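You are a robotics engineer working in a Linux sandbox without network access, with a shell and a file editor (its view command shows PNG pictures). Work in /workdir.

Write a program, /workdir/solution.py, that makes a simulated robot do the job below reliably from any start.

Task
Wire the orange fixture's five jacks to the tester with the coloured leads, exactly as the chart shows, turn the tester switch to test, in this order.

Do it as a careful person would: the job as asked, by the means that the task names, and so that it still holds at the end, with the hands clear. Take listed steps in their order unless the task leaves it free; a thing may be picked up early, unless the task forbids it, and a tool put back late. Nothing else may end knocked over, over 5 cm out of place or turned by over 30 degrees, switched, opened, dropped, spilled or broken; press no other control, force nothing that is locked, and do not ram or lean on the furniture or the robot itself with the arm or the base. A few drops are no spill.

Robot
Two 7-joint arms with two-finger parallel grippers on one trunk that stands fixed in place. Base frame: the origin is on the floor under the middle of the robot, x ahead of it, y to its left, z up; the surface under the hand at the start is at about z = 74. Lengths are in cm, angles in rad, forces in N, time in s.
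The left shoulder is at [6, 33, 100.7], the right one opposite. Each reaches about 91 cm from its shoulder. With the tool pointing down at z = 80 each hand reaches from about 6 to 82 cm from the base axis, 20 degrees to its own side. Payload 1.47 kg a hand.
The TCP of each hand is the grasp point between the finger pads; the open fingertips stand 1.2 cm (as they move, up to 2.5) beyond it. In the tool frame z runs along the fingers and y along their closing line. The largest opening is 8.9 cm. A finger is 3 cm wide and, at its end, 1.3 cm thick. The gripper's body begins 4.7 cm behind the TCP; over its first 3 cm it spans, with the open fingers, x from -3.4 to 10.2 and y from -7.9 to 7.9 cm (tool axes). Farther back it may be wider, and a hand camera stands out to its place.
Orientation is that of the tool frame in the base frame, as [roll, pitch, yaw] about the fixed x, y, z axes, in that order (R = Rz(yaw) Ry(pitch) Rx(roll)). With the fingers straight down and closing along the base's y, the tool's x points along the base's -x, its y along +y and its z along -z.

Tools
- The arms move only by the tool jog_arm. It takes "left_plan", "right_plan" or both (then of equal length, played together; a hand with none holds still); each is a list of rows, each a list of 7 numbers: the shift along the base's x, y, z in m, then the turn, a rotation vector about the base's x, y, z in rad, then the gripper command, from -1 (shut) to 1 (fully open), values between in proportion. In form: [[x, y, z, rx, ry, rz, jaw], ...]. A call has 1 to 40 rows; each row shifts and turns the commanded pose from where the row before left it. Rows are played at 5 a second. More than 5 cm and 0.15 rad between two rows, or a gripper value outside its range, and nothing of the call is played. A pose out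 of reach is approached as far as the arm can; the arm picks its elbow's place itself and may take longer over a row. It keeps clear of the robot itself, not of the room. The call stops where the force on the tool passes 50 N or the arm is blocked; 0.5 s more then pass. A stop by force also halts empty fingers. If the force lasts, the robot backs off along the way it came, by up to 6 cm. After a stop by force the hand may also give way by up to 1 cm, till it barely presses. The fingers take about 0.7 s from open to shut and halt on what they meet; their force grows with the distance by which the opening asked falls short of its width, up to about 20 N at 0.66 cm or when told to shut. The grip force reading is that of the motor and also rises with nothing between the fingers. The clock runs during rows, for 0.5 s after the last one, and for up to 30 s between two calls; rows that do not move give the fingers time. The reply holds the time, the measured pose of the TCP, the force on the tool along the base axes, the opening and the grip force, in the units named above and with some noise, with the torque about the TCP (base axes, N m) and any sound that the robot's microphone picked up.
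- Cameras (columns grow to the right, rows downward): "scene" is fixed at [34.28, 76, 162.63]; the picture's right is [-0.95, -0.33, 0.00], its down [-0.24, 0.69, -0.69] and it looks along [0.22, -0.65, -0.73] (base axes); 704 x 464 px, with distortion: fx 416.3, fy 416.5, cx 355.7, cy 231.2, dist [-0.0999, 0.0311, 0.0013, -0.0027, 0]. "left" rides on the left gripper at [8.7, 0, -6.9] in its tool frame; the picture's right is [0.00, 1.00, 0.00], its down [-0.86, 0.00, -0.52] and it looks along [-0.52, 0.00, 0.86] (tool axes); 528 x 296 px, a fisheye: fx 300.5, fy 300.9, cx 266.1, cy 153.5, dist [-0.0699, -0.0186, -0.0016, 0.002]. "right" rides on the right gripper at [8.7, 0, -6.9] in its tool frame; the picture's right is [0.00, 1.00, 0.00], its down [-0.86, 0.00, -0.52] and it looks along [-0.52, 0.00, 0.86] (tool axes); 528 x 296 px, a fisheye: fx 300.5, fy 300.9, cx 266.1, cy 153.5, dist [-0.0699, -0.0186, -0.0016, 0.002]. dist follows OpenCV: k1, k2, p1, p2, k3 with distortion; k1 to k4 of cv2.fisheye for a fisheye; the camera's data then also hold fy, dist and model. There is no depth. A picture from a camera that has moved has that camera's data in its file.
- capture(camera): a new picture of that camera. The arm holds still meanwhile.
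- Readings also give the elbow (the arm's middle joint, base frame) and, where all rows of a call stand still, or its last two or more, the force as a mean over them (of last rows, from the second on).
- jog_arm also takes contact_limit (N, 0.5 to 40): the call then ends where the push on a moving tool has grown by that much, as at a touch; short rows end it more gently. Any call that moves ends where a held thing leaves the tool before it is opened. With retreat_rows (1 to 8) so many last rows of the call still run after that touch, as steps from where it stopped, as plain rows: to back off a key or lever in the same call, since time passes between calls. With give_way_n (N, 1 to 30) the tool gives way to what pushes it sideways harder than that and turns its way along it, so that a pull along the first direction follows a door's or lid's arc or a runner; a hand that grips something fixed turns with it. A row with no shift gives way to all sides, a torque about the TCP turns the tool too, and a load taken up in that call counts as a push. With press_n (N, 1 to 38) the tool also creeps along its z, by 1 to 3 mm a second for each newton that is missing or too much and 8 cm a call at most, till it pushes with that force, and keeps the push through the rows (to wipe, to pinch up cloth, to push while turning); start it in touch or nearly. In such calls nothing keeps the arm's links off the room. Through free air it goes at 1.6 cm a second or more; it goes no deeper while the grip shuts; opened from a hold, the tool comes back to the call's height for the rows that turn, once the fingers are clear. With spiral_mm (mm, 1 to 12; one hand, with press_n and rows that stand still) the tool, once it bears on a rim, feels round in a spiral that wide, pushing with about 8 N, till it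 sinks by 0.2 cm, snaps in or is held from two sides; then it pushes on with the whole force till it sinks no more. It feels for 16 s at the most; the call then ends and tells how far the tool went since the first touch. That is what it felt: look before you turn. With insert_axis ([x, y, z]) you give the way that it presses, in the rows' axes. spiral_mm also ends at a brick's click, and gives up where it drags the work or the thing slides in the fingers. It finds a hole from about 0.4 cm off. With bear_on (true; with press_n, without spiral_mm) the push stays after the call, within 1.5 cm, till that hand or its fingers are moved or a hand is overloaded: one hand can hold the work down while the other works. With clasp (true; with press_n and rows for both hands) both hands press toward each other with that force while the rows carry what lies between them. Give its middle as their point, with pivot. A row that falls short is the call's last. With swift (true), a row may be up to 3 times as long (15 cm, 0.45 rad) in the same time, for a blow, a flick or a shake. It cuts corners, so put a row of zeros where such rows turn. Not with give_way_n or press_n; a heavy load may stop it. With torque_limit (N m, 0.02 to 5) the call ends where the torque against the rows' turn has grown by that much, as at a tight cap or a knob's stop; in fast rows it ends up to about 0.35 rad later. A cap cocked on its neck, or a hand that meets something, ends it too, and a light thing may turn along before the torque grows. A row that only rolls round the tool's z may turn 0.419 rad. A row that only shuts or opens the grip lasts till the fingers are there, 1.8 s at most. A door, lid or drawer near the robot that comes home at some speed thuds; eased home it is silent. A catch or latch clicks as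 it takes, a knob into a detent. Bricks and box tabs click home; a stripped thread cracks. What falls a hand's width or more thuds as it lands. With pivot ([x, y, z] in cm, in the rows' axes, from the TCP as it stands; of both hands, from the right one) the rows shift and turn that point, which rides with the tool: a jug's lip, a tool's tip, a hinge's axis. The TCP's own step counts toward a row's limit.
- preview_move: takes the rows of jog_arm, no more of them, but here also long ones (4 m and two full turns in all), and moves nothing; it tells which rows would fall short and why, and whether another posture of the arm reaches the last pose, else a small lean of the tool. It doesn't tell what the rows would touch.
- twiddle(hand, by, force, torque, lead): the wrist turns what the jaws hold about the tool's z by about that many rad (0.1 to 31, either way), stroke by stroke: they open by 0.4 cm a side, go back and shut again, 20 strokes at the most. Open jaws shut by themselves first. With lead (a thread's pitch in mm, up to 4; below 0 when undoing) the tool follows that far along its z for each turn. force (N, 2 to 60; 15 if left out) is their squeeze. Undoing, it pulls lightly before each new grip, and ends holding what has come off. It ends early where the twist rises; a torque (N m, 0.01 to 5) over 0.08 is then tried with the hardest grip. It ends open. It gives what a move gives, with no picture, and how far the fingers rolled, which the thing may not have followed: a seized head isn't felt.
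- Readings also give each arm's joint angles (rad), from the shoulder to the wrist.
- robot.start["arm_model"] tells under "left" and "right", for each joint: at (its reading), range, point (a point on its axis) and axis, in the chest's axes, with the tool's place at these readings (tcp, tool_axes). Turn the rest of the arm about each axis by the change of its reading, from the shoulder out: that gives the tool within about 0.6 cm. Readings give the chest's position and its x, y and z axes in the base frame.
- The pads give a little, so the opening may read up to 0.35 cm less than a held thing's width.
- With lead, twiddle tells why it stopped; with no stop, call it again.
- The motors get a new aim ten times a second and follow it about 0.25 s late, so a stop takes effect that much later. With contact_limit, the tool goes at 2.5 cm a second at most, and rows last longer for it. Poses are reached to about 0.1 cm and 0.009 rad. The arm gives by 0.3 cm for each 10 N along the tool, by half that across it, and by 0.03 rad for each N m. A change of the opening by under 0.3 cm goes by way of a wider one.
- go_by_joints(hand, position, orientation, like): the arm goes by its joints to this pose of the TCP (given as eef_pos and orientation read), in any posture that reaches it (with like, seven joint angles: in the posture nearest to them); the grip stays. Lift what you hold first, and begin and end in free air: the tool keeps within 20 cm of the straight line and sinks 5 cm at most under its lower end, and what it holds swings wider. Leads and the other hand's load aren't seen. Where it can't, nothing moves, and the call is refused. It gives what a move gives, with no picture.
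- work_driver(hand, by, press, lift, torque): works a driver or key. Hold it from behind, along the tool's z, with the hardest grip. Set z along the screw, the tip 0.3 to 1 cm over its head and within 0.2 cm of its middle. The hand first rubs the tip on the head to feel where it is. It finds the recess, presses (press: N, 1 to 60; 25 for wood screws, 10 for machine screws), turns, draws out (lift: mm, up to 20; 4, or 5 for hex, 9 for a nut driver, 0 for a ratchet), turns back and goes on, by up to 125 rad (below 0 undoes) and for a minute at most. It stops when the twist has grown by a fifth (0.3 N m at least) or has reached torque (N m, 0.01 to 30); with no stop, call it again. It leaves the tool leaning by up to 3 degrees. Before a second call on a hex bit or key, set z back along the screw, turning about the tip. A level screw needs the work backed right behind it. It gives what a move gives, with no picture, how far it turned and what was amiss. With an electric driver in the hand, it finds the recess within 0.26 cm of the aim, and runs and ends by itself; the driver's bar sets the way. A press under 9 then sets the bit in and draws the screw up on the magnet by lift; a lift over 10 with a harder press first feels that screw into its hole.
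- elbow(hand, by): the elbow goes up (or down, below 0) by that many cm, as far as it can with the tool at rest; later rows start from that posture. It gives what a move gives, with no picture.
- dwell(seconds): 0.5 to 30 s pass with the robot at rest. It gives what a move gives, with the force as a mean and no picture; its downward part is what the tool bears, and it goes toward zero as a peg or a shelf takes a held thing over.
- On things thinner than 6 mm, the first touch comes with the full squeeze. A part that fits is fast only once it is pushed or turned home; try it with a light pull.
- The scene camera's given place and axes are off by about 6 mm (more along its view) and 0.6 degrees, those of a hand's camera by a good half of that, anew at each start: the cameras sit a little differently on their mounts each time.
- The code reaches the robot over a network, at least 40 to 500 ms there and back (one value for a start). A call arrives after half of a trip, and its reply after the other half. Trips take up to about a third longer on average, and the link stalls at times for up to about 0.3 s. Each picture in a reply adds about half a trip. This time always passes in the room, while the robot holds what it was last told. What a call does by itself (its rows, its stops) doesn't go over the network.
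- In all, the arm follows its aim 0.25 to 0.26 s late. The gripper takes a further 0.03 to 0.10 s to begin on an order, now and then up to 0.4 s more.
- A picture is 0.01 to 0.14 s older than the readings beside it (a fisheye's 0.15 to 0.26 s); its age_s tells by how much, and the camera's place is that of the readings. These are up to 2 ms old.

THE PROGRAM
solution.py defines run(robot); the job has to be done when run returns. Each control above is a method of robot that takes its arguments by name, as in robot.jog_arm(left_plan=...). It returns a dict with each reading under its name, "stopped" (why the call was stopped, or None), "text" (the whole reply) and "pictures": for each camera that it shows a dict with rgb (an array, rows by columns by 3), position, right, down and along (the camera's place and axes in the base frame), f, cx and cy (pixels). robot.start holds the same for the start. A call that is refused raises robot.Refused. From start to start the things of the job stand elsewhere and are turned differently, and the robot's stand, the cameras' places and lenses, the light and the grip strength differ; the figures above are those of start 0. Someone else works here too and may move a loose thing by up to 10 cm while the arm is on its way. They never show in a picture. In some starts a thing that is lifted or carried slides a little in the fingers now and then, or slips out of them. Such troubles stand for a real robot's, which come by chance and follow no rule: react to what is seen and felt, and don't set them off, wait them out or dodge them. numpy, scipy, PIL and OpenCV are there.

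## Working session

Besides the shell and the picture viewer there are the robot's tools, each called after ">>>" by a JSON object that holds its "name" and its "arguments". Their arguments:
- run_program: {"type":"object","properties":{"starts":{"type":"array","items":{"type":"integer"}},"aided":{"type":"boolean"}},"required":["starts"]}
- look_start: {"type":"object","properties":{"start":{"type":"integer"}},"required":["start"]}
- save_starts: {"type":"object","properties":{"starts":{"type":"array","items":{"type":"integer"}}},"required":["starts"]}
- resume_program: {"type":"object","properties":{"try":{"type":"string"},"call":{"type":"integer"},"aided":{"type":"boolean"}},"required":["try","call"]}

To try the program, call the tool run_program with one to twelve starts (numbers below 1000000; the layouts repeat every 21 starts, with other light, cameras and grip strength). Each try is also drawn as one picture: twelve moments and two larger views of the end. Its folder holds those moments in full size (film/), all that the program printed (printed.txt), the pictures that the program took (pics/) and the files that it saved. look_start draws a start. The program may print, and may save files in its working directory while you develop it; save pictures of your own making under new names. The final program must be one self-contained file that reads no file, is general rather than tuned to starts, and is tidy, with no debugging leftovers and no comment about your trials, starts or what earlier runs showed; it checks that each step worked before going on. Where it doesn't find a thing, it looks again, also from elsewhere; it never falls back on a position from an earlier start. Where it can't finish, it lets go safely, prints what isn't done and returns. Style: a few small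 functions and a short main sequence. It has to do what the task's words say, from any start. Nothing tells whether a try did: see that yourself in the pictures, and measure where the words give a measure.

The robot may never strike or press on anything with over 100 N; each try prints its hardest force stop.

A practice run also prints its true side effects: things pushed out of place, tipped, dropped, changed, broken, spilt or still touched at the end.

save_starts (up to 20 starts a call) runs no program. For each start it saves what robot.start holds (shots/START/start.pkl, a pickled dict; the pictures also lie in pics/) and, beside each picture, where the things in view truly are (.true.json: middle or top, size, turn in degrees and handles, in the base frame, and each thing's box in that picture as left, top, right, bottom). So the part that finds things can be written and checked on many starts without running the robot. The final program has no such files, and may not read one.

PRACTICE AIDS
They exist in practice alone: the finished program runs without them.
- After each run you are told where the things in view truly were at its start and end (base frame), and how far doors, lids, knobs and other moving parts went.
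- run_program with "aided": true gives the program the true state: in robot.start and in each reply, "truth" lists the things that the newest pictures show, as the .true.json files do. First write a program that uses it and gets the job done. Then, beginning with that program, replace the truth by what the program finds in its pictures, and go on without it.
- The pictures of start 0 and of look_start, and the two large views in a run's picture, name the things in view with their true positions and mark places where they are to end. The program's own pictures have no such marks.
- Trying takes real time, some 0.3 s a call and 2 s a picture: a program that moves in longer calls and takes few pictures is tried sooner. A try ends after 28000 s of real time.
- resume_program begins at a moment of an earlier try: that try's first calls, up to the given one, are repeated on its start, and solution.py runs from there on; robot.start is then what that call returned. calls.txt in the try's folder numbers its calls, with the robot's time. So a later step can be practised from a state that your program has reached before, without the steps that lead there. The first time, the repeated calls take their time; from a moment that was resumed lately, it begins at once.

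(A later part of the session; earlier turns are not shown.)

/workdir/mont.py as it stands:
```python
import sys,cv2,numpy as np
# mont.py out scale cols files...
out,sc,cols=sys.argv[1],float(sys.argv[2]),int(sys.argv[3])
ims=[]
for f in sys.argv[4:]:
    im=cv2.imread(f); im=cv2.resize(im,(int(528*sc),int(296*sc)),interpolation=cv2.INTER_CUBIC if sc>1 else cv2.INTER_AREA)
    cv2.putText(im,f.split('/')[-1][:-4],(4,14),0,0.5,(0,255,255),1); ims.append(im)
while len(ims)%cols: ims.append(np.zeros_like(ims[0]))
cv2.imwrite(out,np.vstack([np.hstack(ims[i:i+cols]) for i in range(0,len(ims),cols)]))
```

View /workdir/v/m.png

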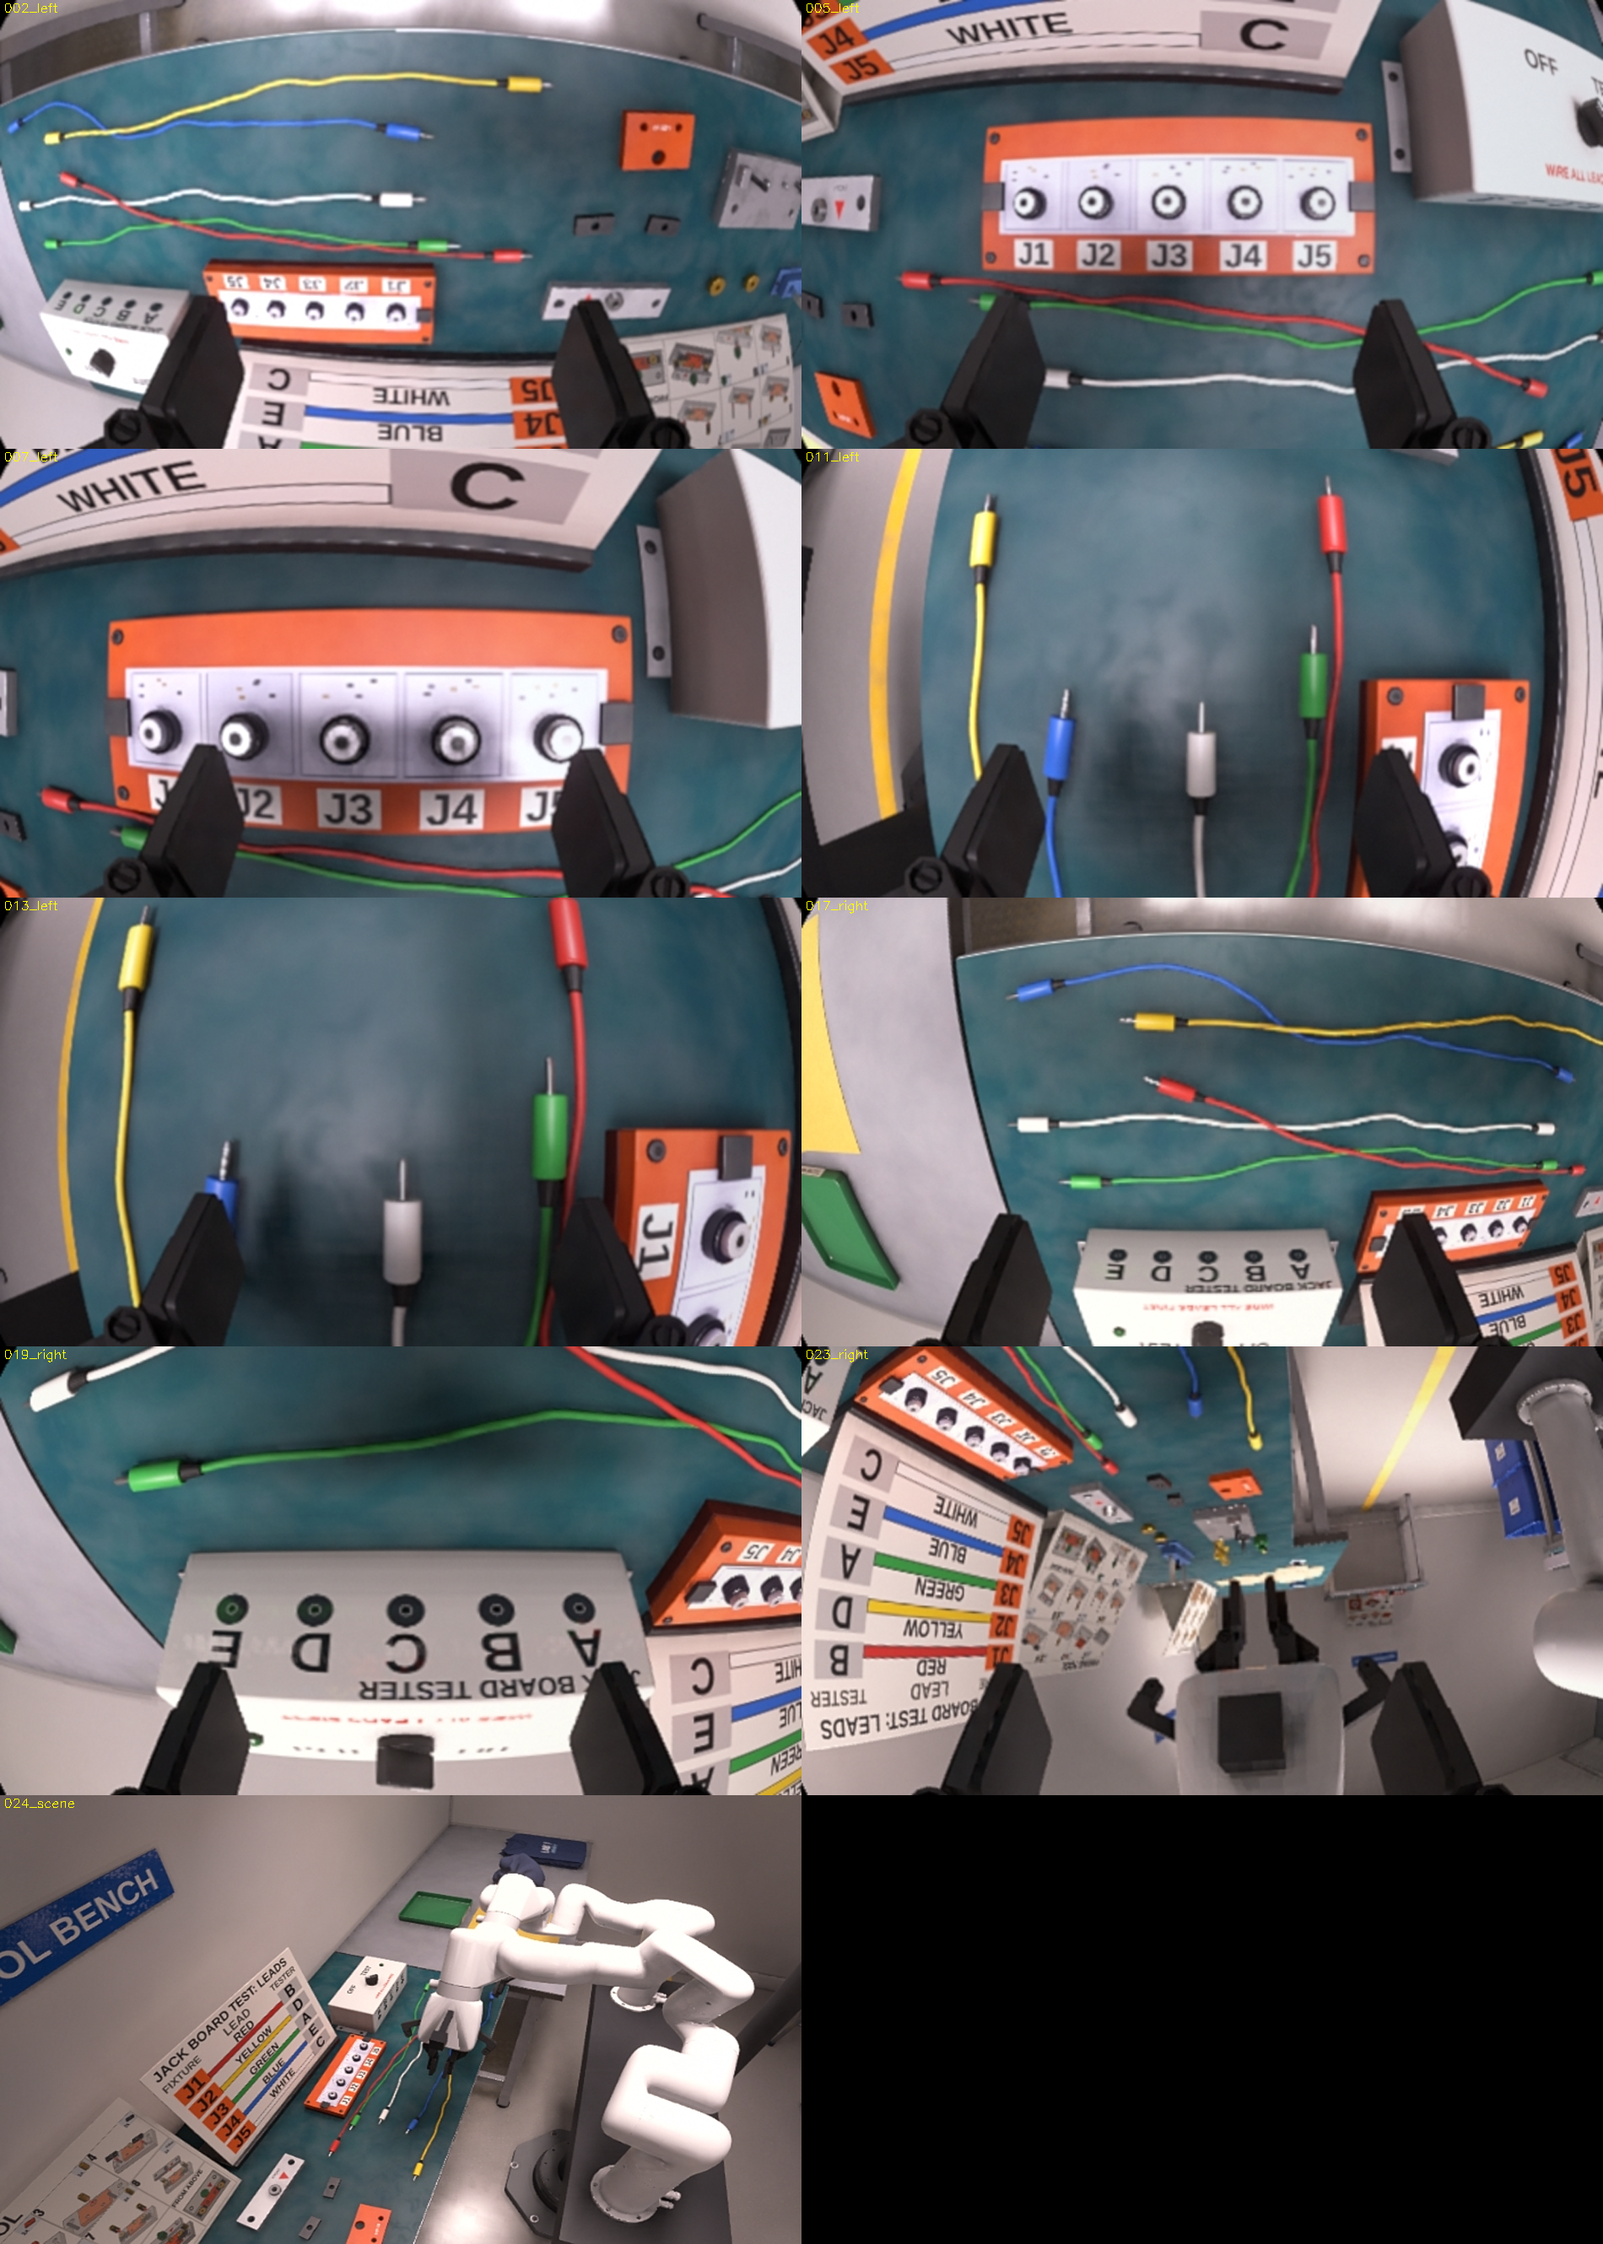

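```bash
cd /workdir; cat > cam.py <<'E'
import numpy as np, cv2, json
def load(f):
    p=json.load(open(f+'.json')); p['rgb']=cv2.imread(f+'.png')[...,::-1].copy(); return p
def axes(p): return np.array([p['right'],p['down'],p['along']],float)
def proj(p,X):
    c=(np.asarray(X,float)-p['position'])@axes(p).T
    if p['model']=='fisheye':
        r=np.hypot(c[...,0],c[...,1]); th=np.arctan2(r,c[...,2]); k=p['dist']; t2=th*th
        s=th*(1+t2*(k[0]+t2*(k[1]+t2*(k[2]+t2*k[3]))))/np.maximum(r,1e-9)
        x,y=c[...,0]*s,c[...,1]*s
    else:
        x,y=c[...,0]/c[...,2],c[...,1]/c[...,2]; k1,k2,p1,p2,k3=p['dist']; r2=x*x+y*y; s=1+r2*(k1+r2*(k2+r2*k3))
        x,y=x*s+2*p1*x*y+p2*(r2+2*x*x),y*s+p1*(r2+2*y*y)+2*p2*x*y
    return np.stack([p['cx']+p['f']*x,p['cy']+p['fy']*y],-1)
def ray(p,uv):
    uv=np.asarray(uv,float); x=(uv[...,0]-p['cx'])/p['f']; y=(uv[...,1]-p['cy'])/p['fy']; rd=np.hypot(x,y); th=rd.copy(); k=p['dist']
    for _ in range(12):
        t2=th*th; th=rd/(1+t2*(k[0]+t2*(k[1]+t2*(k[2]+t2*k[3]))))
    s=np.sin(th)/np.maximum(rd,1e-9)
    return np.stack([x*s,y*s,np.cos(th)],-1)@axes(p)
def tri(obs):
    A=np.zeros((3,3));b=np.zeros(3)
    for p,uv in obs:
        d=ray(p,uv); M=np.eye(3)-np.outer(d,d); A+=M; b+=M@p['position']
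    return np.linalg.solve(A,b)
def plane(p,o,u,v,n,m,res):
    j,i=np.meshgrid(np.arange(n),np.arange(m)); X=np.array(o)+j[...,None]*res*np.array(u)+i[...,None]*res*np.array(v)
    uv=proj(p,X).astype(np.float32); return cv2.remap(p['rgb'],uv[...,0],uv[...,1],cv2.INTER_CUBIC)
E
python3 -c "
from cam import *
np.set_printoptions(precision=2,suppress=True)
L=lambda n:load('runs/003_start0/pics/'+n)
a,b,c,d,e=L('005_left'),L('007_left'),L('002_left'),L('017_right'),L('019_right')
k=1624/1056
def px(x,y,col,row): return np.array([x/k-528*col-.3,y/k-2274/5/k*row-.3])
for A,B,C in (((1036,206),(151,744),(403,321)),((1106,204),(238,747),(360,319)),((1183,205),(347,753),(319,317)),((1263,205),(466,753),(279,315)),((1340,205),(574,749),(241,312))):
    print(tri([(a,px(*A,1,0)),(b,px(*B,0,1)),(c,px(*C,0,0))]))
for D,E,C in (((1315,1271),(586,1630),(132,310)),((1270,1273),(502,1630),(108,306)),((1224,1273),(410,1632),(87,303)),((1177,1273),(318,1631),(67,300))):
    print(tri([(d,px(*D,1,2)),(e,px(*E,0,3))]))
# rectified views
o1=plane(L('013_left'),[54.1,33.7,74.6],[1,0,0],[0,-1,0],150,400,0.02)
o2=plane(L('011_left'),[54.1,33.7,74.6],[1,0,0],[0,-1,0],150,400,0.02)
o3=plane(L('013_left'),[59.1,37.1,74.6],[1,0,0],[0,-1,0],150,400,0.02)
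o4=plane(b,[70,21,77.6],[0,-1,0],[-1,0,0],400,400,0.01)
o5=plane(e,[67.5,-5,80.5],[0,-1,0],[0,0,-1],400,400,0.01)
o=np.hstack([o1,o2,o3,o4,o5]).copy()
o[::50,::3]=(255,255,0); o[::3,::50]=(255,255,0)
cv2.imwrite('v/m.png',o[...,::-1])
"

```

```text
[67.55 29.75 77.27]
[67.57 25.46 76.99]
[67.48 21.09 76.76]
[67.49 16.59 76.56]
[67.53 12.02 76.32]
[67.45  1.56 77.88]
[67.89 -2.63 77.54]
[67.54 -6.98 77.82]
[ 67.74 -11.34  77.7 ]
```

View /workdir/v/m.png

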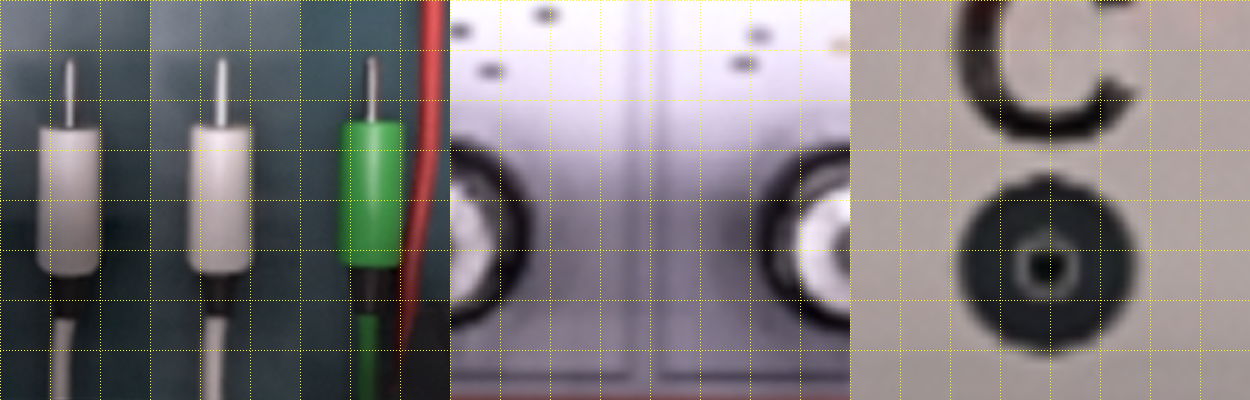

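```bash
cd /workdir; cat > base.py <<'E'
import numpy as np, cv2, pickle
from scipy.spatial.transform import Rotation as Rot
np.set_printoptions(precision=2,suppress=True,linewidth=160)
def frame(yaw,tilt): return Rot.from_euler('xyz',[180,-tilt,yaw],degrees=True).as_matrix()
CAM=np.array([8.7,0,-6.9])
class B:
    def __init__(s,robot):
        s.r=robot; s.last=robot.start; s.jaw={'left':1,'right':1}; s.log=[]; s.ang={'left':[-180,0],'right':[180,0]}
    def pose(s,h):
        return np.array(s.last[h+'_eef_pos']),Rot.from_euler('xyz',s.last[h+'_orientation']).as_matrix()
    def show(s,h,tag=''):
        l=s.last
        print(tag,h[0],l['time'],l[h+'_eef_pos'],np.degrees(l[h+'_orientation']),'F',l[h+'_wrist_force'],'w',l[h+'_width'],l[h+'_grip_force'],'q',np.array(l[h+'_joint angles']),l['stopped'] or '')
    def jog(s,h,rows,**kw):
        s.last=s.r.jog_arm(**{h+'_plan':[[float(v) for v in r] for r in rows]},**kw); s.show(h); return s.last
    def move(s,h,P=None,yaw=None,tilt=None,jaw=None,step=3.0,turn=8,at=(0,0,0),**kw):
        p,r=s.pose(h); y0,t0=s.ang[h]; yaw=y0 if yaw is None else yaw; tilt=t0 if tilt is None else tilt
        at=np.array(at,float); a=p+r@at; P=a if P is None else np.array(P,float)
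        if jaw is not None: s.jaw[h]=jaw
        n=int(max(1,np.ceil(np.linalg.norm(P-frame(yaw,tilt)@at-p)/step),np.ceil(np.hypot(yaw-y0,tilt-t0)/turn)))
        rows=[]
        for f in np.arange(1,n+1)/n:
            R=frame(y0+f*(yaw-y0),t0+f*(tilt-t0)); Q=a+f*(P-a)-R@at
            rows.append([*(Q-p)/100,*Rot.from_matrix(R@r.T).as_rotvec(),s.jaw[h]]); p,r=Q,R
        s.ang[h]=[yaw,tilt]
        for i in range(0,n,40): s.jog(h,rows[i:i+40],**kw)
        return s.last
    def view(s,h,T,d,yaw,tilt,tag=''):
        s.move(h,T,yaw,tilt,at=CAM+d*np.array([-.5176,0,.8556])); s.r.dwell(seconds=0.5); s.last=s.r.dwell(seconds=0.5); s.cap(h,tag)
    def cap(s,c,tag=''):
        r=s.r.capture(camera=c); s.log.append((tag,c,r['pictures'][c],{k:v for k,v in s.last.items() if k!='pictures'})); pickle.dump(s.log,open('log.pkl','wb')); return r
E
cat > e2.py <<'E'
def run(robot):
    b=B(robot)
    J=[67.5,21,77]; T=[67.6,-7,78]
    b.move('right',[35,-30,105])
    b.move('left',[45,25,105])
    b.view('left',[82,21,88],34,-180,-25,'chart')
    b.view('left',J,24,-180,0,'J')
    b.view('left',J,22,-180,20,'J')
    b.move('left',[55,21,100],-90,10)
    b.view('left',J,26,-90,31,'J')
    b.view('left',J,24,0,31,'J')
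    b.view('left',J,22,0,55,'J')
    b.view('left',J,26,60,31,'J')
    b.view('left',J,24,90,5,'J')
    b.view('left',J,22,140,0,'J')
    b.move('left',[45,35,100],90,31)
    b.view('right',T,26,180,-15,'T')
    b.view('right',T,20,180,-25,'T')
    b.view('right',T,22,140,-15,'T')
    b.move('right',[50,-7,100],90,10)
    b.view('right',T,24,45,65,'T')
    b.view('right',T,22,0,65,'T')
    b.view('right',T,26,0,75,'T')
    b.view('right',T,24,-30,65,'T')
    b.move('right',[55,-7,100],0,31)
    b.view('right',J,26,20,31,'J')
    b.view('right',J,26,60,50,'J')
    b.move('right',[55,-7,100],0,31)
    b.view('right',[72.8,-7,84],20,0,31,'K')
E
cat base.py e2.py > solution.py
```

```text
(no output)
```

>>> {"name": "run_program", "arguments": {"starts": [0,8]}}

```text
start 0: the program crashed; ended at 100 s after 70 calls; force stops 0; side effects: none; picture: runs/004_start0/film.png
truly, at the start (base frame, cm): red test lead middle [59.2, 15.1, 74.4]; red plug middle [61.8, 40.7, 74.6], turned 0.0 degrees; red plug middle [52.1, -9.7, 74.6], turned 158.0 degrees; yellow test lead middle [45.5, 14.7, 74.3]; yellow plug middle [44.3, 40.5, 74.6], turned -178.0 degrees; yellow plug middle [46.6, -11.1, 74.6], turned -5.0 degrees; green test lead middle [59.7, 7.4, 74.2]; green plug middle [60.6, 33.1, 74.6], turned -1.0 degrees; green plug middle [61.4, -18.2, 74.6], turned -179.0 degrees; blue test lead middle [46.3, 4.8, 74.2]; blue plug middle [49.0, 30.2, 74.6], turned -10.0 degrees; blue plug middle [43.6, -20.1, 74.6], turned -171.0 degrees; white test lead middle [55.4, 3.8, 74.2]; white plug middle [55.6, 29.7, 74.6], turned -1.0 degrees; white plug middle [55.3, -22.1, 74.6], turned -1.0 degrees; tester switch middle [72.8, -7.0, 83.7], turned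 to 0.0 degrees (shut 0.0, open 90.0)
truly, at the end (base frame, cm): red test lead middle [59.2, 15.1, 74.4]; red plug middle [61.8, 40.7, 74.6], turned 0.0 degrees; red plug middle [52.1, -9.7, 74.6], turned 158.0 degrees; yellow test lead middle [45.5, 14.7, 74.3]; yellow plug middle [44.3, 40.5, 74.6], turned -178.0 degrees; yellow plug middle [46.6, -11.1, 74.6], turned -5.0 degrees; green test lead middle [59.7, 7.4, 74.2]; green plug middle [60.6, 33.1, 74.6], turned -1.0 degrees; green plug middle [61.4, -18.2, 74.6], turned -179.0 degrees; blue test lead middle [46.3, 4.8, 74.2]; blue plug middle [49.0, 30.2, 74.6], turned -10.0 degrees; blue plug middle [43.6, -20.1, 74.6], turned -171.0 degrees; white test lead middle [55.4, 3.8, 74.2]; white plug middle [55.6, 29.7, 74.6], turned -1.0 degrees; white plug middle [55.3, -22.1, 74.6], turned -1.0 degrees; tester switch middle [72.8, -7.0, 83.7], turned to 0.0 degrees (shut 0.0, open 90.0)
truly, parts that move: tester switch turns from 0 (shut) to 90 (open) degrees: 0 at the start, 0 to 0 on the way, 0 at the end
86 0.1 q [ 1.37  1.18 -1.48  1.59  0.73  1.15  0.98] 
 l 48.4 [67.65, 23.37, 90.92] [179.97  -5.1   90.01] F [-0.1, 0.7, -1.1] w 8.86 0.1 q [ 0.94  1.06 -1.34  1.33  0.94  1.47  1.27] 
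 l 53.7 [65.31, 22.65, 88.84] [179.85   0.11 140.03] F [0.0, 0.2, -0.1] w 8.86 0.0 q [ 1.04  1.09 -1.41  1.5   1.08  1.46  2.05] 
 l 59.3 [45.17, 35.06, 100.12] [179.91 -30.88  90.01] F [0.3, 0.5, 0.3] w 8.86 0.0 q [ 1.78  1.1  -1.95  2.23  0.5   1.29  1.1 ] 
 r 62.5 [59.06, -6.86, 91.91] [-179.79   15.01  179.91] F [0.2, 0.1, 0.7] w 8.85 0.1 q [ 0.9   0.32 -0.44  1.88  0.02  0.74 -2.66] 
 r 66.8 [61.77, -7.01, 86.45] [ 179.79   24.81 -179.97] F [-0.5, -0.7, -0.4] w 8.85 0.1 q [ 0.94  0.44 -0.5   1.99 -0.01  0.38 -2.61] 
 r 72.0 [63.4, -3.34, 88.79] [179.91  15.01 139.97] F [-0.4, 0.0, 0.7] w 8.85 0.0 q [ 0.99  0.69 -0.6   1.46  0.15  0.99 -2.  ] 
 r 77.5 [49.83, -6.96, 99.92] [-179.91  -10.08   90.13] F [0.3, -0.3, 0.6] w 8.85 0.1 q [ 1.19  0.07 -0.74  1.91  0.23  1.11 -1.22] 
 r 80.2 [60.07, -14.73, 86.92] [-179.51  -64.92   44.29] F [-0.3, -0.7, -0.2] w 8.85 0.0 q [ 0.88  0.34 -0.72  2.31  2.25  0.85 -2.49] 
 r 87.8 [58.07, -7.08, 85.75] [-179.97  -65.2     0.11] F [0.1, -0.5, 0.6] w 8.85 0.1 q [ 1.99  1.61 -1.32  2.14  2.33  0.3  -0.64] 
 r 92.8 [54.67, -6.92, 86.5] [-179.62  -72.99   -0.69] F [0.1, -0.5, 0.0] w 8.85 0.1 q [ 2.13  1.72 -1.28  2.2   2.47  0.18 -0.63] 
 r 96.9 [54.79, -6.06, 86.46] [-179.79  -73.11   -4.3 ] F [-0.5, 0.2, -0.6] w 8.85 0.0 q [ 2.06  1.59 -1.24  2.12  2.35  0.03 -0.58] 
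Traceback (most recent call last):
  File "solution.py", line 56, in run
    b.move('right',[55,-7,100],0,31)
    ~~~~~~^^^^^^^^^^^^^^^^^^^^^^^^^^
  File "solution.py", line 26, in move
    for i in range(0,n,40): s.jog(h,rows[i:i+40],**kw)
                            ~~~~~^^^^^^^^^^^^^^^^^^^^^
  File "solution.py", line 15, in jog
    s.last=s.r.jog_arm(**{h+'_plan':[[float(v) for v in r] for r in rows]},**kw); s.show(h); return s.last
           ~~~~~~~~~~~^^^^^^^^^^^^^^^^^^^^^^^^^^^^^^^^^^^^^^^^^^^^^^^^^^^^^^^^^^
Refused: row 1 steps farther than a row can; nothing moved

start 8: the program crashed; ended at 87 s after 70 calls; force stops 0; side effects: none; picture: runs/004_start8/film.png
truly, at the start (base frame, cm): red test lead middle [53.0, 6.1, 74.2]; red plug middle [53.2, 32.0, 74.6], turned -177.0 degrees; red plug middle [52.9, -19.8, 74.6], turned -2.0 degrees; yellow test lead middle [44.9, 10.6, 74.2]; yellow plug middle [46.1, 36.5, 74.6], turned 178.0 degrees; yellow plug middle [43.7, -15.2, 74.6], turned -12.0 degrees; green test lead middle [61.8, 14.3, 74.2]; green plug middle [60.4, 40.2, 74.6], turned 3.0 degrees; green plug middle [63.2, -11.5, 74.6], turned -177.0 degrees; blue test lead middle [48.5, 12.5, 74.2]; blue plug middle [49.8, 38.4, 74.6], turned -3.0 degrees; blue plug middle [47.2, -13.3, 74.6], turned -3.0 degrees; white test lead middle [59.2, 6.8, 74.2]; white plug middle [56.3, 32.5, 74.6], turned 5.0 degrees; white plug middle [62.2, -19.0, 74.6], turned 6.0 degrees; tester switch middle [72.8, -7.0, 83.7], turned to 0.0 degrees (shut 0.0, open 90.0)
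truly, at the end (base frame, cm): red test lead middle [53.0, 6.1, 74.2]; red plug middle [53.2, 32.0, 74.6], turned -177.0 degrees; red plug middle [52.9, -19.8, 74.6], turned -2.0 degrees; yellow test lead middle [44.9, 10.6, 74.2]; yellow plug middle [46.1, 36.5, 74.6], turned 178.0 degrees; yellow plug middle [43.7, -15.2, 74.6], turned -12.0 degrees; green test lead middle [61.8, 14.3, 74.2]; green plug middle [60.4, 40.2, 74.6], turned 3.0 degrees; green plug middle [63.2, -11.5, 74.6], turned -177.0 degrees; blue test lead middle [48.5, 12.5, 74.2]; blue plug middle [49.8, 38.4, 74.6], turned -3.0 degrees; blue plug middle [47.2, -13.3, 74.6], turned -3.0 degrees; white test lead middle [59.2, 6.8, 74.2]; white plug middle [56.3, 32.5, 74.6], turned 5.0 degrees; white plug middle [62.2, -19.0, 74.6], turned 6.0 degrees; tester switch middle [72.8, -7.0, 83.7], turned to 0.0 degrees (shut 0.0, open 90.0)
truly, parts that move: tester switch turns from 0 (shut) to 90 (open) degrees: 0 at the start, 0 to 0 on the way, 0 at the end
0.1] w 8.88 0.0 q [ 1.36  1.21 -1.51  1.57  0.77  1.18  0.96] 
 l 42.0 [67.59, 23.57, 90.82] [180.02  -5.1   90.13] F [-0.2, -0.1, -0.8] w 8.88 0.1 q [ 0.94  1.07 -1.35  1.34  0.94  1.47  1.27] 
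 l 46.7 [65.29, 22.8, 89.05] [179.79  -0.17 139.92] F [-0.5, -0.1, 1.0] w 8.88 0.1 q [ 1.04  1.11 -1.44  1.49  1.1   1.49  2.04] 
 l 51.9 [44.93, 34.89, 100.02] [-179.91  -30.6    90.01] F [0.6, -0.6, -0.2] w 8.88 0.1 q [ 1.77  1.13 -1.96  2.23  0.52  1.31  1.09] 
 r 55.1 [59.06, -6.79, 91.38] [-179.79   14.84  179.91] F [0.1, -0.2, 0.1] w 8.9 0.0 q [ 1.25  0.43 -0.84  1.88  0.29  0.75 -2.84] 
 r 58.8 [61.84, -7.14, 86.79] [-179.97   24.92  179.91] F [-0.4, 0.1, 0.6] w 8.9 0.1 q [ 1.18  0.51 -0.74  1.98  0.28  0.4  -2.81] 
 r 63.4 [63.16, -3.18, 88.76] [179.91  15.36 139.92] F [0.0, -0.5, 0.0] w 8.9 0.1 q [ 1.15  0.78 -0.83  1.47  0.35  1.02 -2.1 ] 
 r 68.2 [49.91, -7.07, 100.07] [179.79 -10.08  90.18] F [-0.4, -0.2, -0.2] w 8.9 0.1 q [ 1.59  0.12 -1.18  1.91  0.3   1.13 -1.27] 
 r 70.9 [60.13, -14.83, 87.22] [179.79 -64.92  45.21] F [0.0, 0.2, 0.2] w 8.9 0.1 q [ 1.07  0.4  -0.92  2.32  2.25  0.92 -2.43] 
 r 77.1 [57.8, -6.66, 85.45] [-178.88  -65.26   -0.97] F [-0.4, -0.1, -0.1] w 8.9 0.1 q [ 2.01  1.66 -1.32  2.15  2.29  0.32 -0.55] 
 r 80.8 [54.85, -7.01, 86.27] [179.11 -72.59   0.97] F [0.3, 0.5, -0.4] w 8.9 0.1 q [ 2.14  1.76 -1.28  2.21  2.43  0.23 -0.56] 
 r 84.3 [54.98, -6.24, 86.24] [-179.97  -72.88   -3.9 ] F [0.1, -0.2, -0.1] w 8.9 0.0 q [ 2.07  1.64 -1.24  2.13  2.29  0.06 -0.49] 
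Traceback (most recent call last):
  File "solution.py", line 56, in run
    b.move('right',[55,-7,100],0,31)
    ~~~~~~^^^^^^^^^^^^^^^^^^^^^^^^^^
  File "solution.py", line 26, in move
    for i in range(0,n,40): s.jog(h,rows[i:i+40],**kw)
                            ~~~~~^^^^^^^^^^^^^^^^^^^^^
  File "solution.py", line 15, in jog
    s.last=s.r.jog_arm(**{h+'_plan':[[float(v) for v in r] for r in rows]},**kw); s.show(h); return s.last
           ~~~~~~~~~~~^^^^^^^^^^^^^^^^^^^^^^^^^^^^^^^^^^^^^^^^^^^^^^^^^^^^^^^^^^
Refused: row 1 steps farther than a row can; nothing moved
```

```bash
cd /workdir; head -12 runs/004_start0/printed.txt; python3 mont.py v/m.png 0.9 4 $(ls runs/004_start0/pics/*.png | grep -v 000_)
```

```text
 r 2.1 [35.01, -30.12, 104.98] [ 179.79    0.   -179.91] F [0.3, -0.1, -0.5] w 8.85 0.1 q [ 0.75 -0.75 -0.46  2.36 -0.3   1.48 -2.71] 
 l 4.1 [45.04, 24.99, 105.1] [180.02  -0.06 179.97] F [0.0, 0.5, 1.4] w 8.86 0.1 q [ 1.06 -0.38 -0.72  2.07 -0.25  1.37 -2.71] 
 l 6.3 [64.68, 20.87, 104.4] [179.91  24.87 180.02] F [-0.3, -0.7, -0.3] w 8.86 0.0 q [ 1.02  0.15 -0.83  1.85  0.03  0.77 -2.94] 
 l 11.2 [63.74, 21.25, 91.03] [ 179.79    0.   -179.79] F [-1.3, 0.5, 0.8] w 8.86 0.1 q [ 0.52  0.48 -0.39  1.6   0.19  1.1  -3.06] 
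 l 15.9 [68.33, 21.02, 89.14] [-179.91  -16.9  -179.91] F [-0.8, -0.1, 0.3] w 8.86 0.0 q [ 0.22  1.13 -0.22  0.48  0.24  1.83 -3.01] 
 l 22.2 [54.83, 20.85, 99.95] [179.79  -9.91 -90.01] F [-0.2, 0.5, -0.1] w 8.86 0.0 q [ 0.56  0.08 -0.41  1.88  0.22  1.18 -1.49] 
 l 25.0 [67.63, 24.98, 92.7] [-179.74  -30.88  -90.18] F [0.8, -0.8, 0.3] w 8.86 0.1 q [ 0.24  0.6  -0.4   1.43  0.79  1.32 -1.96] 
 l 32.1 [63.79, 20.91, 90.7] [179.97 -31.28  -0.17] F [-0.8, 0.4, -0.5] w 8.86 0.0 q [ 1.15  0.36 -0.92  2.18  0.46  0.24 -0.08] 
 l 36.6 [59.2, 20.98, 85.94] [-179.79  -54.77    0.11] F [-0.8, -0.6, -0.9] w 8.86 0.0 q [ 0.74  0.42 -0.35  2.53  0.4  -0.71  0.05] 
 l 42.7 [65.33, 17.69, 92.47] [179.91 -30.88  60.28] F [0.1, -0.7, -0.5] w 8.86 0.1 q [ 1.37  1.18 -1.48  1.59  0.73  1.15  0.98] 
 l 48.4 [67.65, 23.37, 90.92] [179.97  -5.1   90.01] F [-0.1, 0.7, -1.1] w 8.86 0.1 q [ 0.94  1.06 -1.34  1.33  0.94  1.47  1.27] 
 l 53.7 [65.31, 22.65, 88.84] [179.85   0.11 140.03] F [0.0, 0.2, -0.1] w 8.86 0.0 q [ 1.04  1.09 -1.41  1.5   1.08  1.46  2.05] 
```

View /workdir/v/m.png

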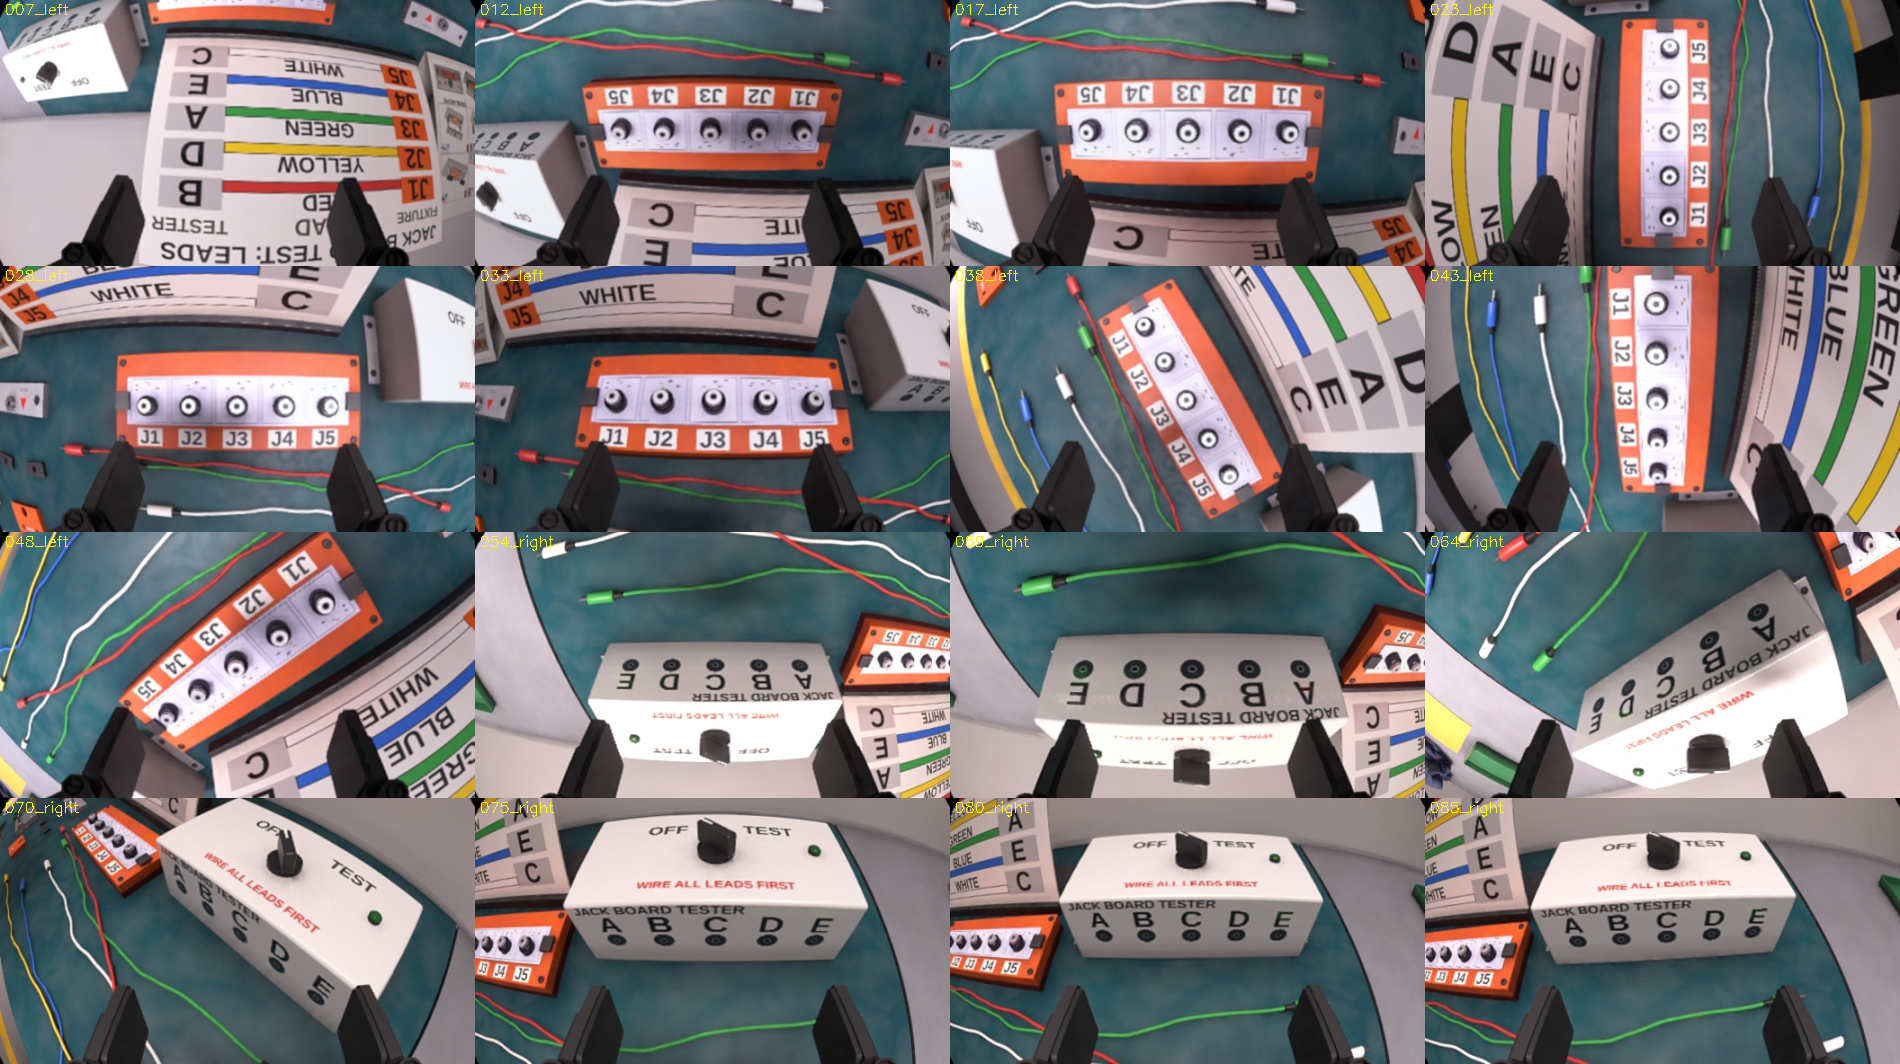

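```bash
cd /workdir; cat > ba.py <<'E'
import pickle,sys,numpy as np,cv2
from cam import *
from scipy.spatial.transform import Rotation as Rot
from scipy.optimize import least_squares
np.set_printoptions(precision=3,suppress=True,linewidth=160)
def spot(p,X,u,v,kind,span=1.6,res=0.02):
    n=int(2*span/res)+1; u=np.array(u,float); v=np.array(v,float)
    g=plane(p,X-span*u-span*v,u,v,n,n,res).astype(np.float32).mean(2)
    R=0.5 if kind=='J' else 1.15
    m=int(R/res); yy,xx=np.mgrid[-m:m+1,-m:m+1]*res; r=np.hypot(xx,yy)
    if kind=='J':
        t=np.clip((r-0.12)/0.14,0,1).astype(np.float32); mask=(r<0.46)
    else:
        t=np.clip((r-0.8)/0.14,0,1).astype(np.float32); mask=(r<1.12)&(r>0.5)
    k=np.where(mask,t-t[mask].mean(),0).astype(np.float32)
    if kind=='J':
        a=(r<0.16); k=-a.astype(np.float32)/a.sum()
        ring=[]
        for i in range(8):
            b=np.hypot(xx-0.36*np.cos(i*np.pi/4),yy-0.36*np.sin(i*np.pi/4))<0.1
            ring.append(cv2.filter2D(g,-1,b.astype(np.float32)/b.sum()))
        s0=cv2.filter2D(g,-1,k); s=np.min(ring,0)+s0
        s[:m]=s[-m:]=-1e9; s[:,:m]=s[:,-m:]=-1e9
        i,j=np.unravel_index(s.argmax(),s.shape); w=5
        s2=(np.mean(ring,0)+s0)[i-w:i+w+1,j-w:j+w+1]; a,b=np.unravel_index(s2.argmax(),s2.shape); i+=a-w; j+=b-w
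    else:
        s=cv2.filter2D(g,-1,k/np.abs(k).sum()*2); s[:m]=s[-m:]=-1e9; s[:,:m]=s[:,-m:]=-1e9
        i,j=np.unravel_index(s.argmax(),s.shape)
    return X+(j*res-span)*u+(i*res-span)*v,s[i,j]
def run(run,hand,tag,X0,u,v):
    L=[l for l in pickle.load(open(run+'/log.pkl','rb')) if l[0]==tag and l[1]==hand]
    V=[]
    for _,_,p,r in L:
        P=np.array(r[hand+'_eef_pos']); R=Rot.from_euler('xyz',r[hand+'_orientation']).as_matrix()
        V.append((p,P,R))
    print('mount',np.array([np.r_[R.T@(p['position']-P),R.T@p['along'],R.T@p['right']] for p,P,R in V])[:4])
    X=np.array(X0,float)
    def fix(p,x):
        A=axes(p); q=dict(p); q['position']=p['position']+x[:3]@A; q['right'],q['down'],q['along']=Rot.from_rotvec(x[3:6]).as_matrix().T@A; return q
    x=np.r_[np.zeros(6),X.ravel()]
    for it in range(3):
        obs=[]
        for i,(p,P,R) in enumerate(V):
            q=fix(p,x)
            for j in range(5):
                Y,s=spot(q,x[6:].reshape(5,3)[j],u,v,tag,span=(2.0 if it==0 else 1.4) if tag=='T' else (1.6 if it==0 else 0.8))
                if s>12: obs.append((i,j,proj(q,Y)))
        def res(x):
            Q=[fix(p,x) for p,_,_ in V]; X=x[6:].reshape(5,3)
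            return np.r_[np.concatenate([proj(Q[i],X[j])-uv for i,j,uv in obs])/0.3,x[:3]/0.3,x[3:6]/0.006]
        o=least_squares(res,x,loss='soft_l1'); x=o.x
    r=o.fun[:-6].reshape(-1,2)*0.3
    print(run,hand,'n',len(obs),'rms',np.sqrt((r**2).mean()),'med',np.median(np.abs(r)),'x',x[:3],np.degrees(x[3:6]))
    print('sd',np.sqrt(np.diag(np.linalg.inv(o.jac.T@o.jac)))[:9])
    for i in range(len(V)):
        k=[n for n,ob in enumerate(obs) if ob[0]==i]; print('  ',i,len(k),r[k].mean(0),r[k].std(0))
    print(x[6:].reshape(5,3))
if __name__=='__main__':
    run('runs/004_start0','left','J',[[67.5,21+4.4*(2-i),76.9] for i in range(5)],[1,0,0],[0,1,0])
    run('runs/004_start0','right','T',[[67.5,-7+4.3*(2-i),77.9] for i in range(5)],[0,1,0],[0,0,1])
    run('runs/004_start8','right','T',[[67.5,-7+4.3*(2-i),77.9] for i in range(5)],[0,1,0],[0,0,1])
E
python3 ba.py
```

```text
mount [[ 8.55  -0.008 -6.99  -0.517 -0.001  0.856  0.001  1.     0.002]
 [ 8.608  0.009 -7.008 -0.518 -0.001  0.855 -0.     1.     0.001]
 [ 8.678 -0.077 -6.951 -0.515 -0.001  0.857 -0.     1.     0.001]
 [ 8.748  0.012 -6.924 -0.516  0.001  0.857  0.001  1.    -0.001]]
runs/004_start0 left n 40 rms 0.1666122209678009 med 0.12840780396525986 x [ 0.325  0.343 -0.033] [-0.096 -0.481 -0.028]
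sd [0.061 0.045 0.201 0.002 0.003 0.005 0.047 0.073 0.037]
   0 5 [-0.027 -0.043] [0.089 0.055]
   1 5 [-0.236 -0.021] [0.029 0.033]
   2 5 [0.038 0.238] [0.069 0.089]
   3 5 [-0.062  0.21 ] [0.09  0.107]
   4 5 [ 0.256 -0.11 ] [0.036 0.09 ]
   5 5 [-0.12  -0.124] [0.06  0.136]
   6 5 [ 0.159 -0.175] [0.105 0.062]
   7 5 [0.007 0.078] [0.115 0.073]
[[67.243 29.344 78.28 ]
 [67.217 25.162 78.301]
 [67.191 20.98  78.3  ]
 [67.166 16.801 78.304]
 [67.148 12.615 78.286]]
mount [[ 8.69  -0.109 -6.979 -0.517 -0.     0.856  0.001  1.     0.001]
 [ 8.724 -0.089 -6.963 -0.518 -0.001  0.855  0.     1.     0.002]
 [ 8.619 -0.123 -6.971 -0.518  0.     0.855  0.002  1.     0.001]
 [ 8.628  0.065 -7.044 -0.518  0.     0.855  0.002  1.     0.001]]
runs/004_start0 right n 35 rms 0.18038531966167815 med 0.10538179990182074 x [-0.206 -0.038  0.402] [-0.269  0.146 -0.048]
sd [0.045 0.052 0.205 0.002 0.002 0.006 0.047 0.078 0.045]
   0 5 [0.013 0.059] [0.096 0.096]
   1 5 [-0.181  0.191] [0.177 0.084]
   2 5 [ 0.003 -0.282] [0.045 0.073]
   3 5 [ 0.013 -0.376] [0.028 0.078]
   4 5 [0.162 0.005] [0.053 0.102]
   5 5 [-0.018  0.113] [0.062 0.018]
   6 5 [-0.031  0.145] [0.099 0.048]
[[ 67.575   1.371  77.796]
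 [ 67.569  -2.867  77.81 ]
 [ 67.573  -7.111  77.816]
 [ 67.571 -11.347  77.833]
 [ 67.591 -15.594  77.827]]
mount [[ 8.736  0.013 -6.991 -0.517 -0.002  0.856 -0.001  1.     0.002]
 [ 8.745  0.049 -6.975 -0.518 -0.002  0.855 -0.001  1.     0.002]
 [ 8.716 -0.076 -6.977 -0.518 -0.001  0.855 -0.     1.     0.001]
 [ 8.675 -0.083 -6.965 -0.519  0.001  0.855  0.001  1.    -0.001]]
runs/004_start8 right n 35 rms 0.17244883218421816 med 0.1257836472480136 x [-0.16  -0.273  0.013] [ 0.482 -0.185 -0.015]
sd [0.051 0.052 0.193 0.002 0.002 0.005 0.041 0.072 0.044]
   0 5 [ 0.223 -0.099] [0.034 0.06 ]
   1 5 [-0.173 -0.114] [0.074 0.068]
   2 5 [0.049 0.32 ] [0.073 0.184]
   3 5 [-0.033  0.002] [0.056 0.06 ]
   4 5 [0.175 0.122] [0.076 0.103]
   5 5 [-0.024  0.024] [0.064 0.077]
   6 5 [-0.22 -0.15] [0.045 0.029]
[[ 67.517   1.472  77.815]
 [ 67.513  -2.767  77.829]
 [ 67.508  -7.01   77.856]
 [ 67.501 -11.247  77.884]
 [ 67.501 -15.478  77.891]]
```

```bash
cd /workdir
cat > e3.py <<'E'
def run(robot):
    b=B(robot)
    b.move('right',[35,-30,105])
    b.move('left',[48,25,100],0,0)
    b.move('left',[50,37,84],90,0)
    for w,t in ((1.2,0),(2.4,0),(3.6,0),(1.2,45),(2.4,45),(1.2,20)):
        b.move('left',[53,40,79],90,t,jaw=w/4.44-1); b.move('left')
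        b.move('left',[53,40,75],contact_limit=3,step=0.3)
        r=b.last=robot.dwell(seconds=1); print('PROBE',w,t,r['left_eef_pos'],r['left_mean force'],r['left_width'])
    b.move('left',[53,40,82])
    b.cap('left','x')
E
cat base.py e3.py > solution.py
```

```text
(no output)
```

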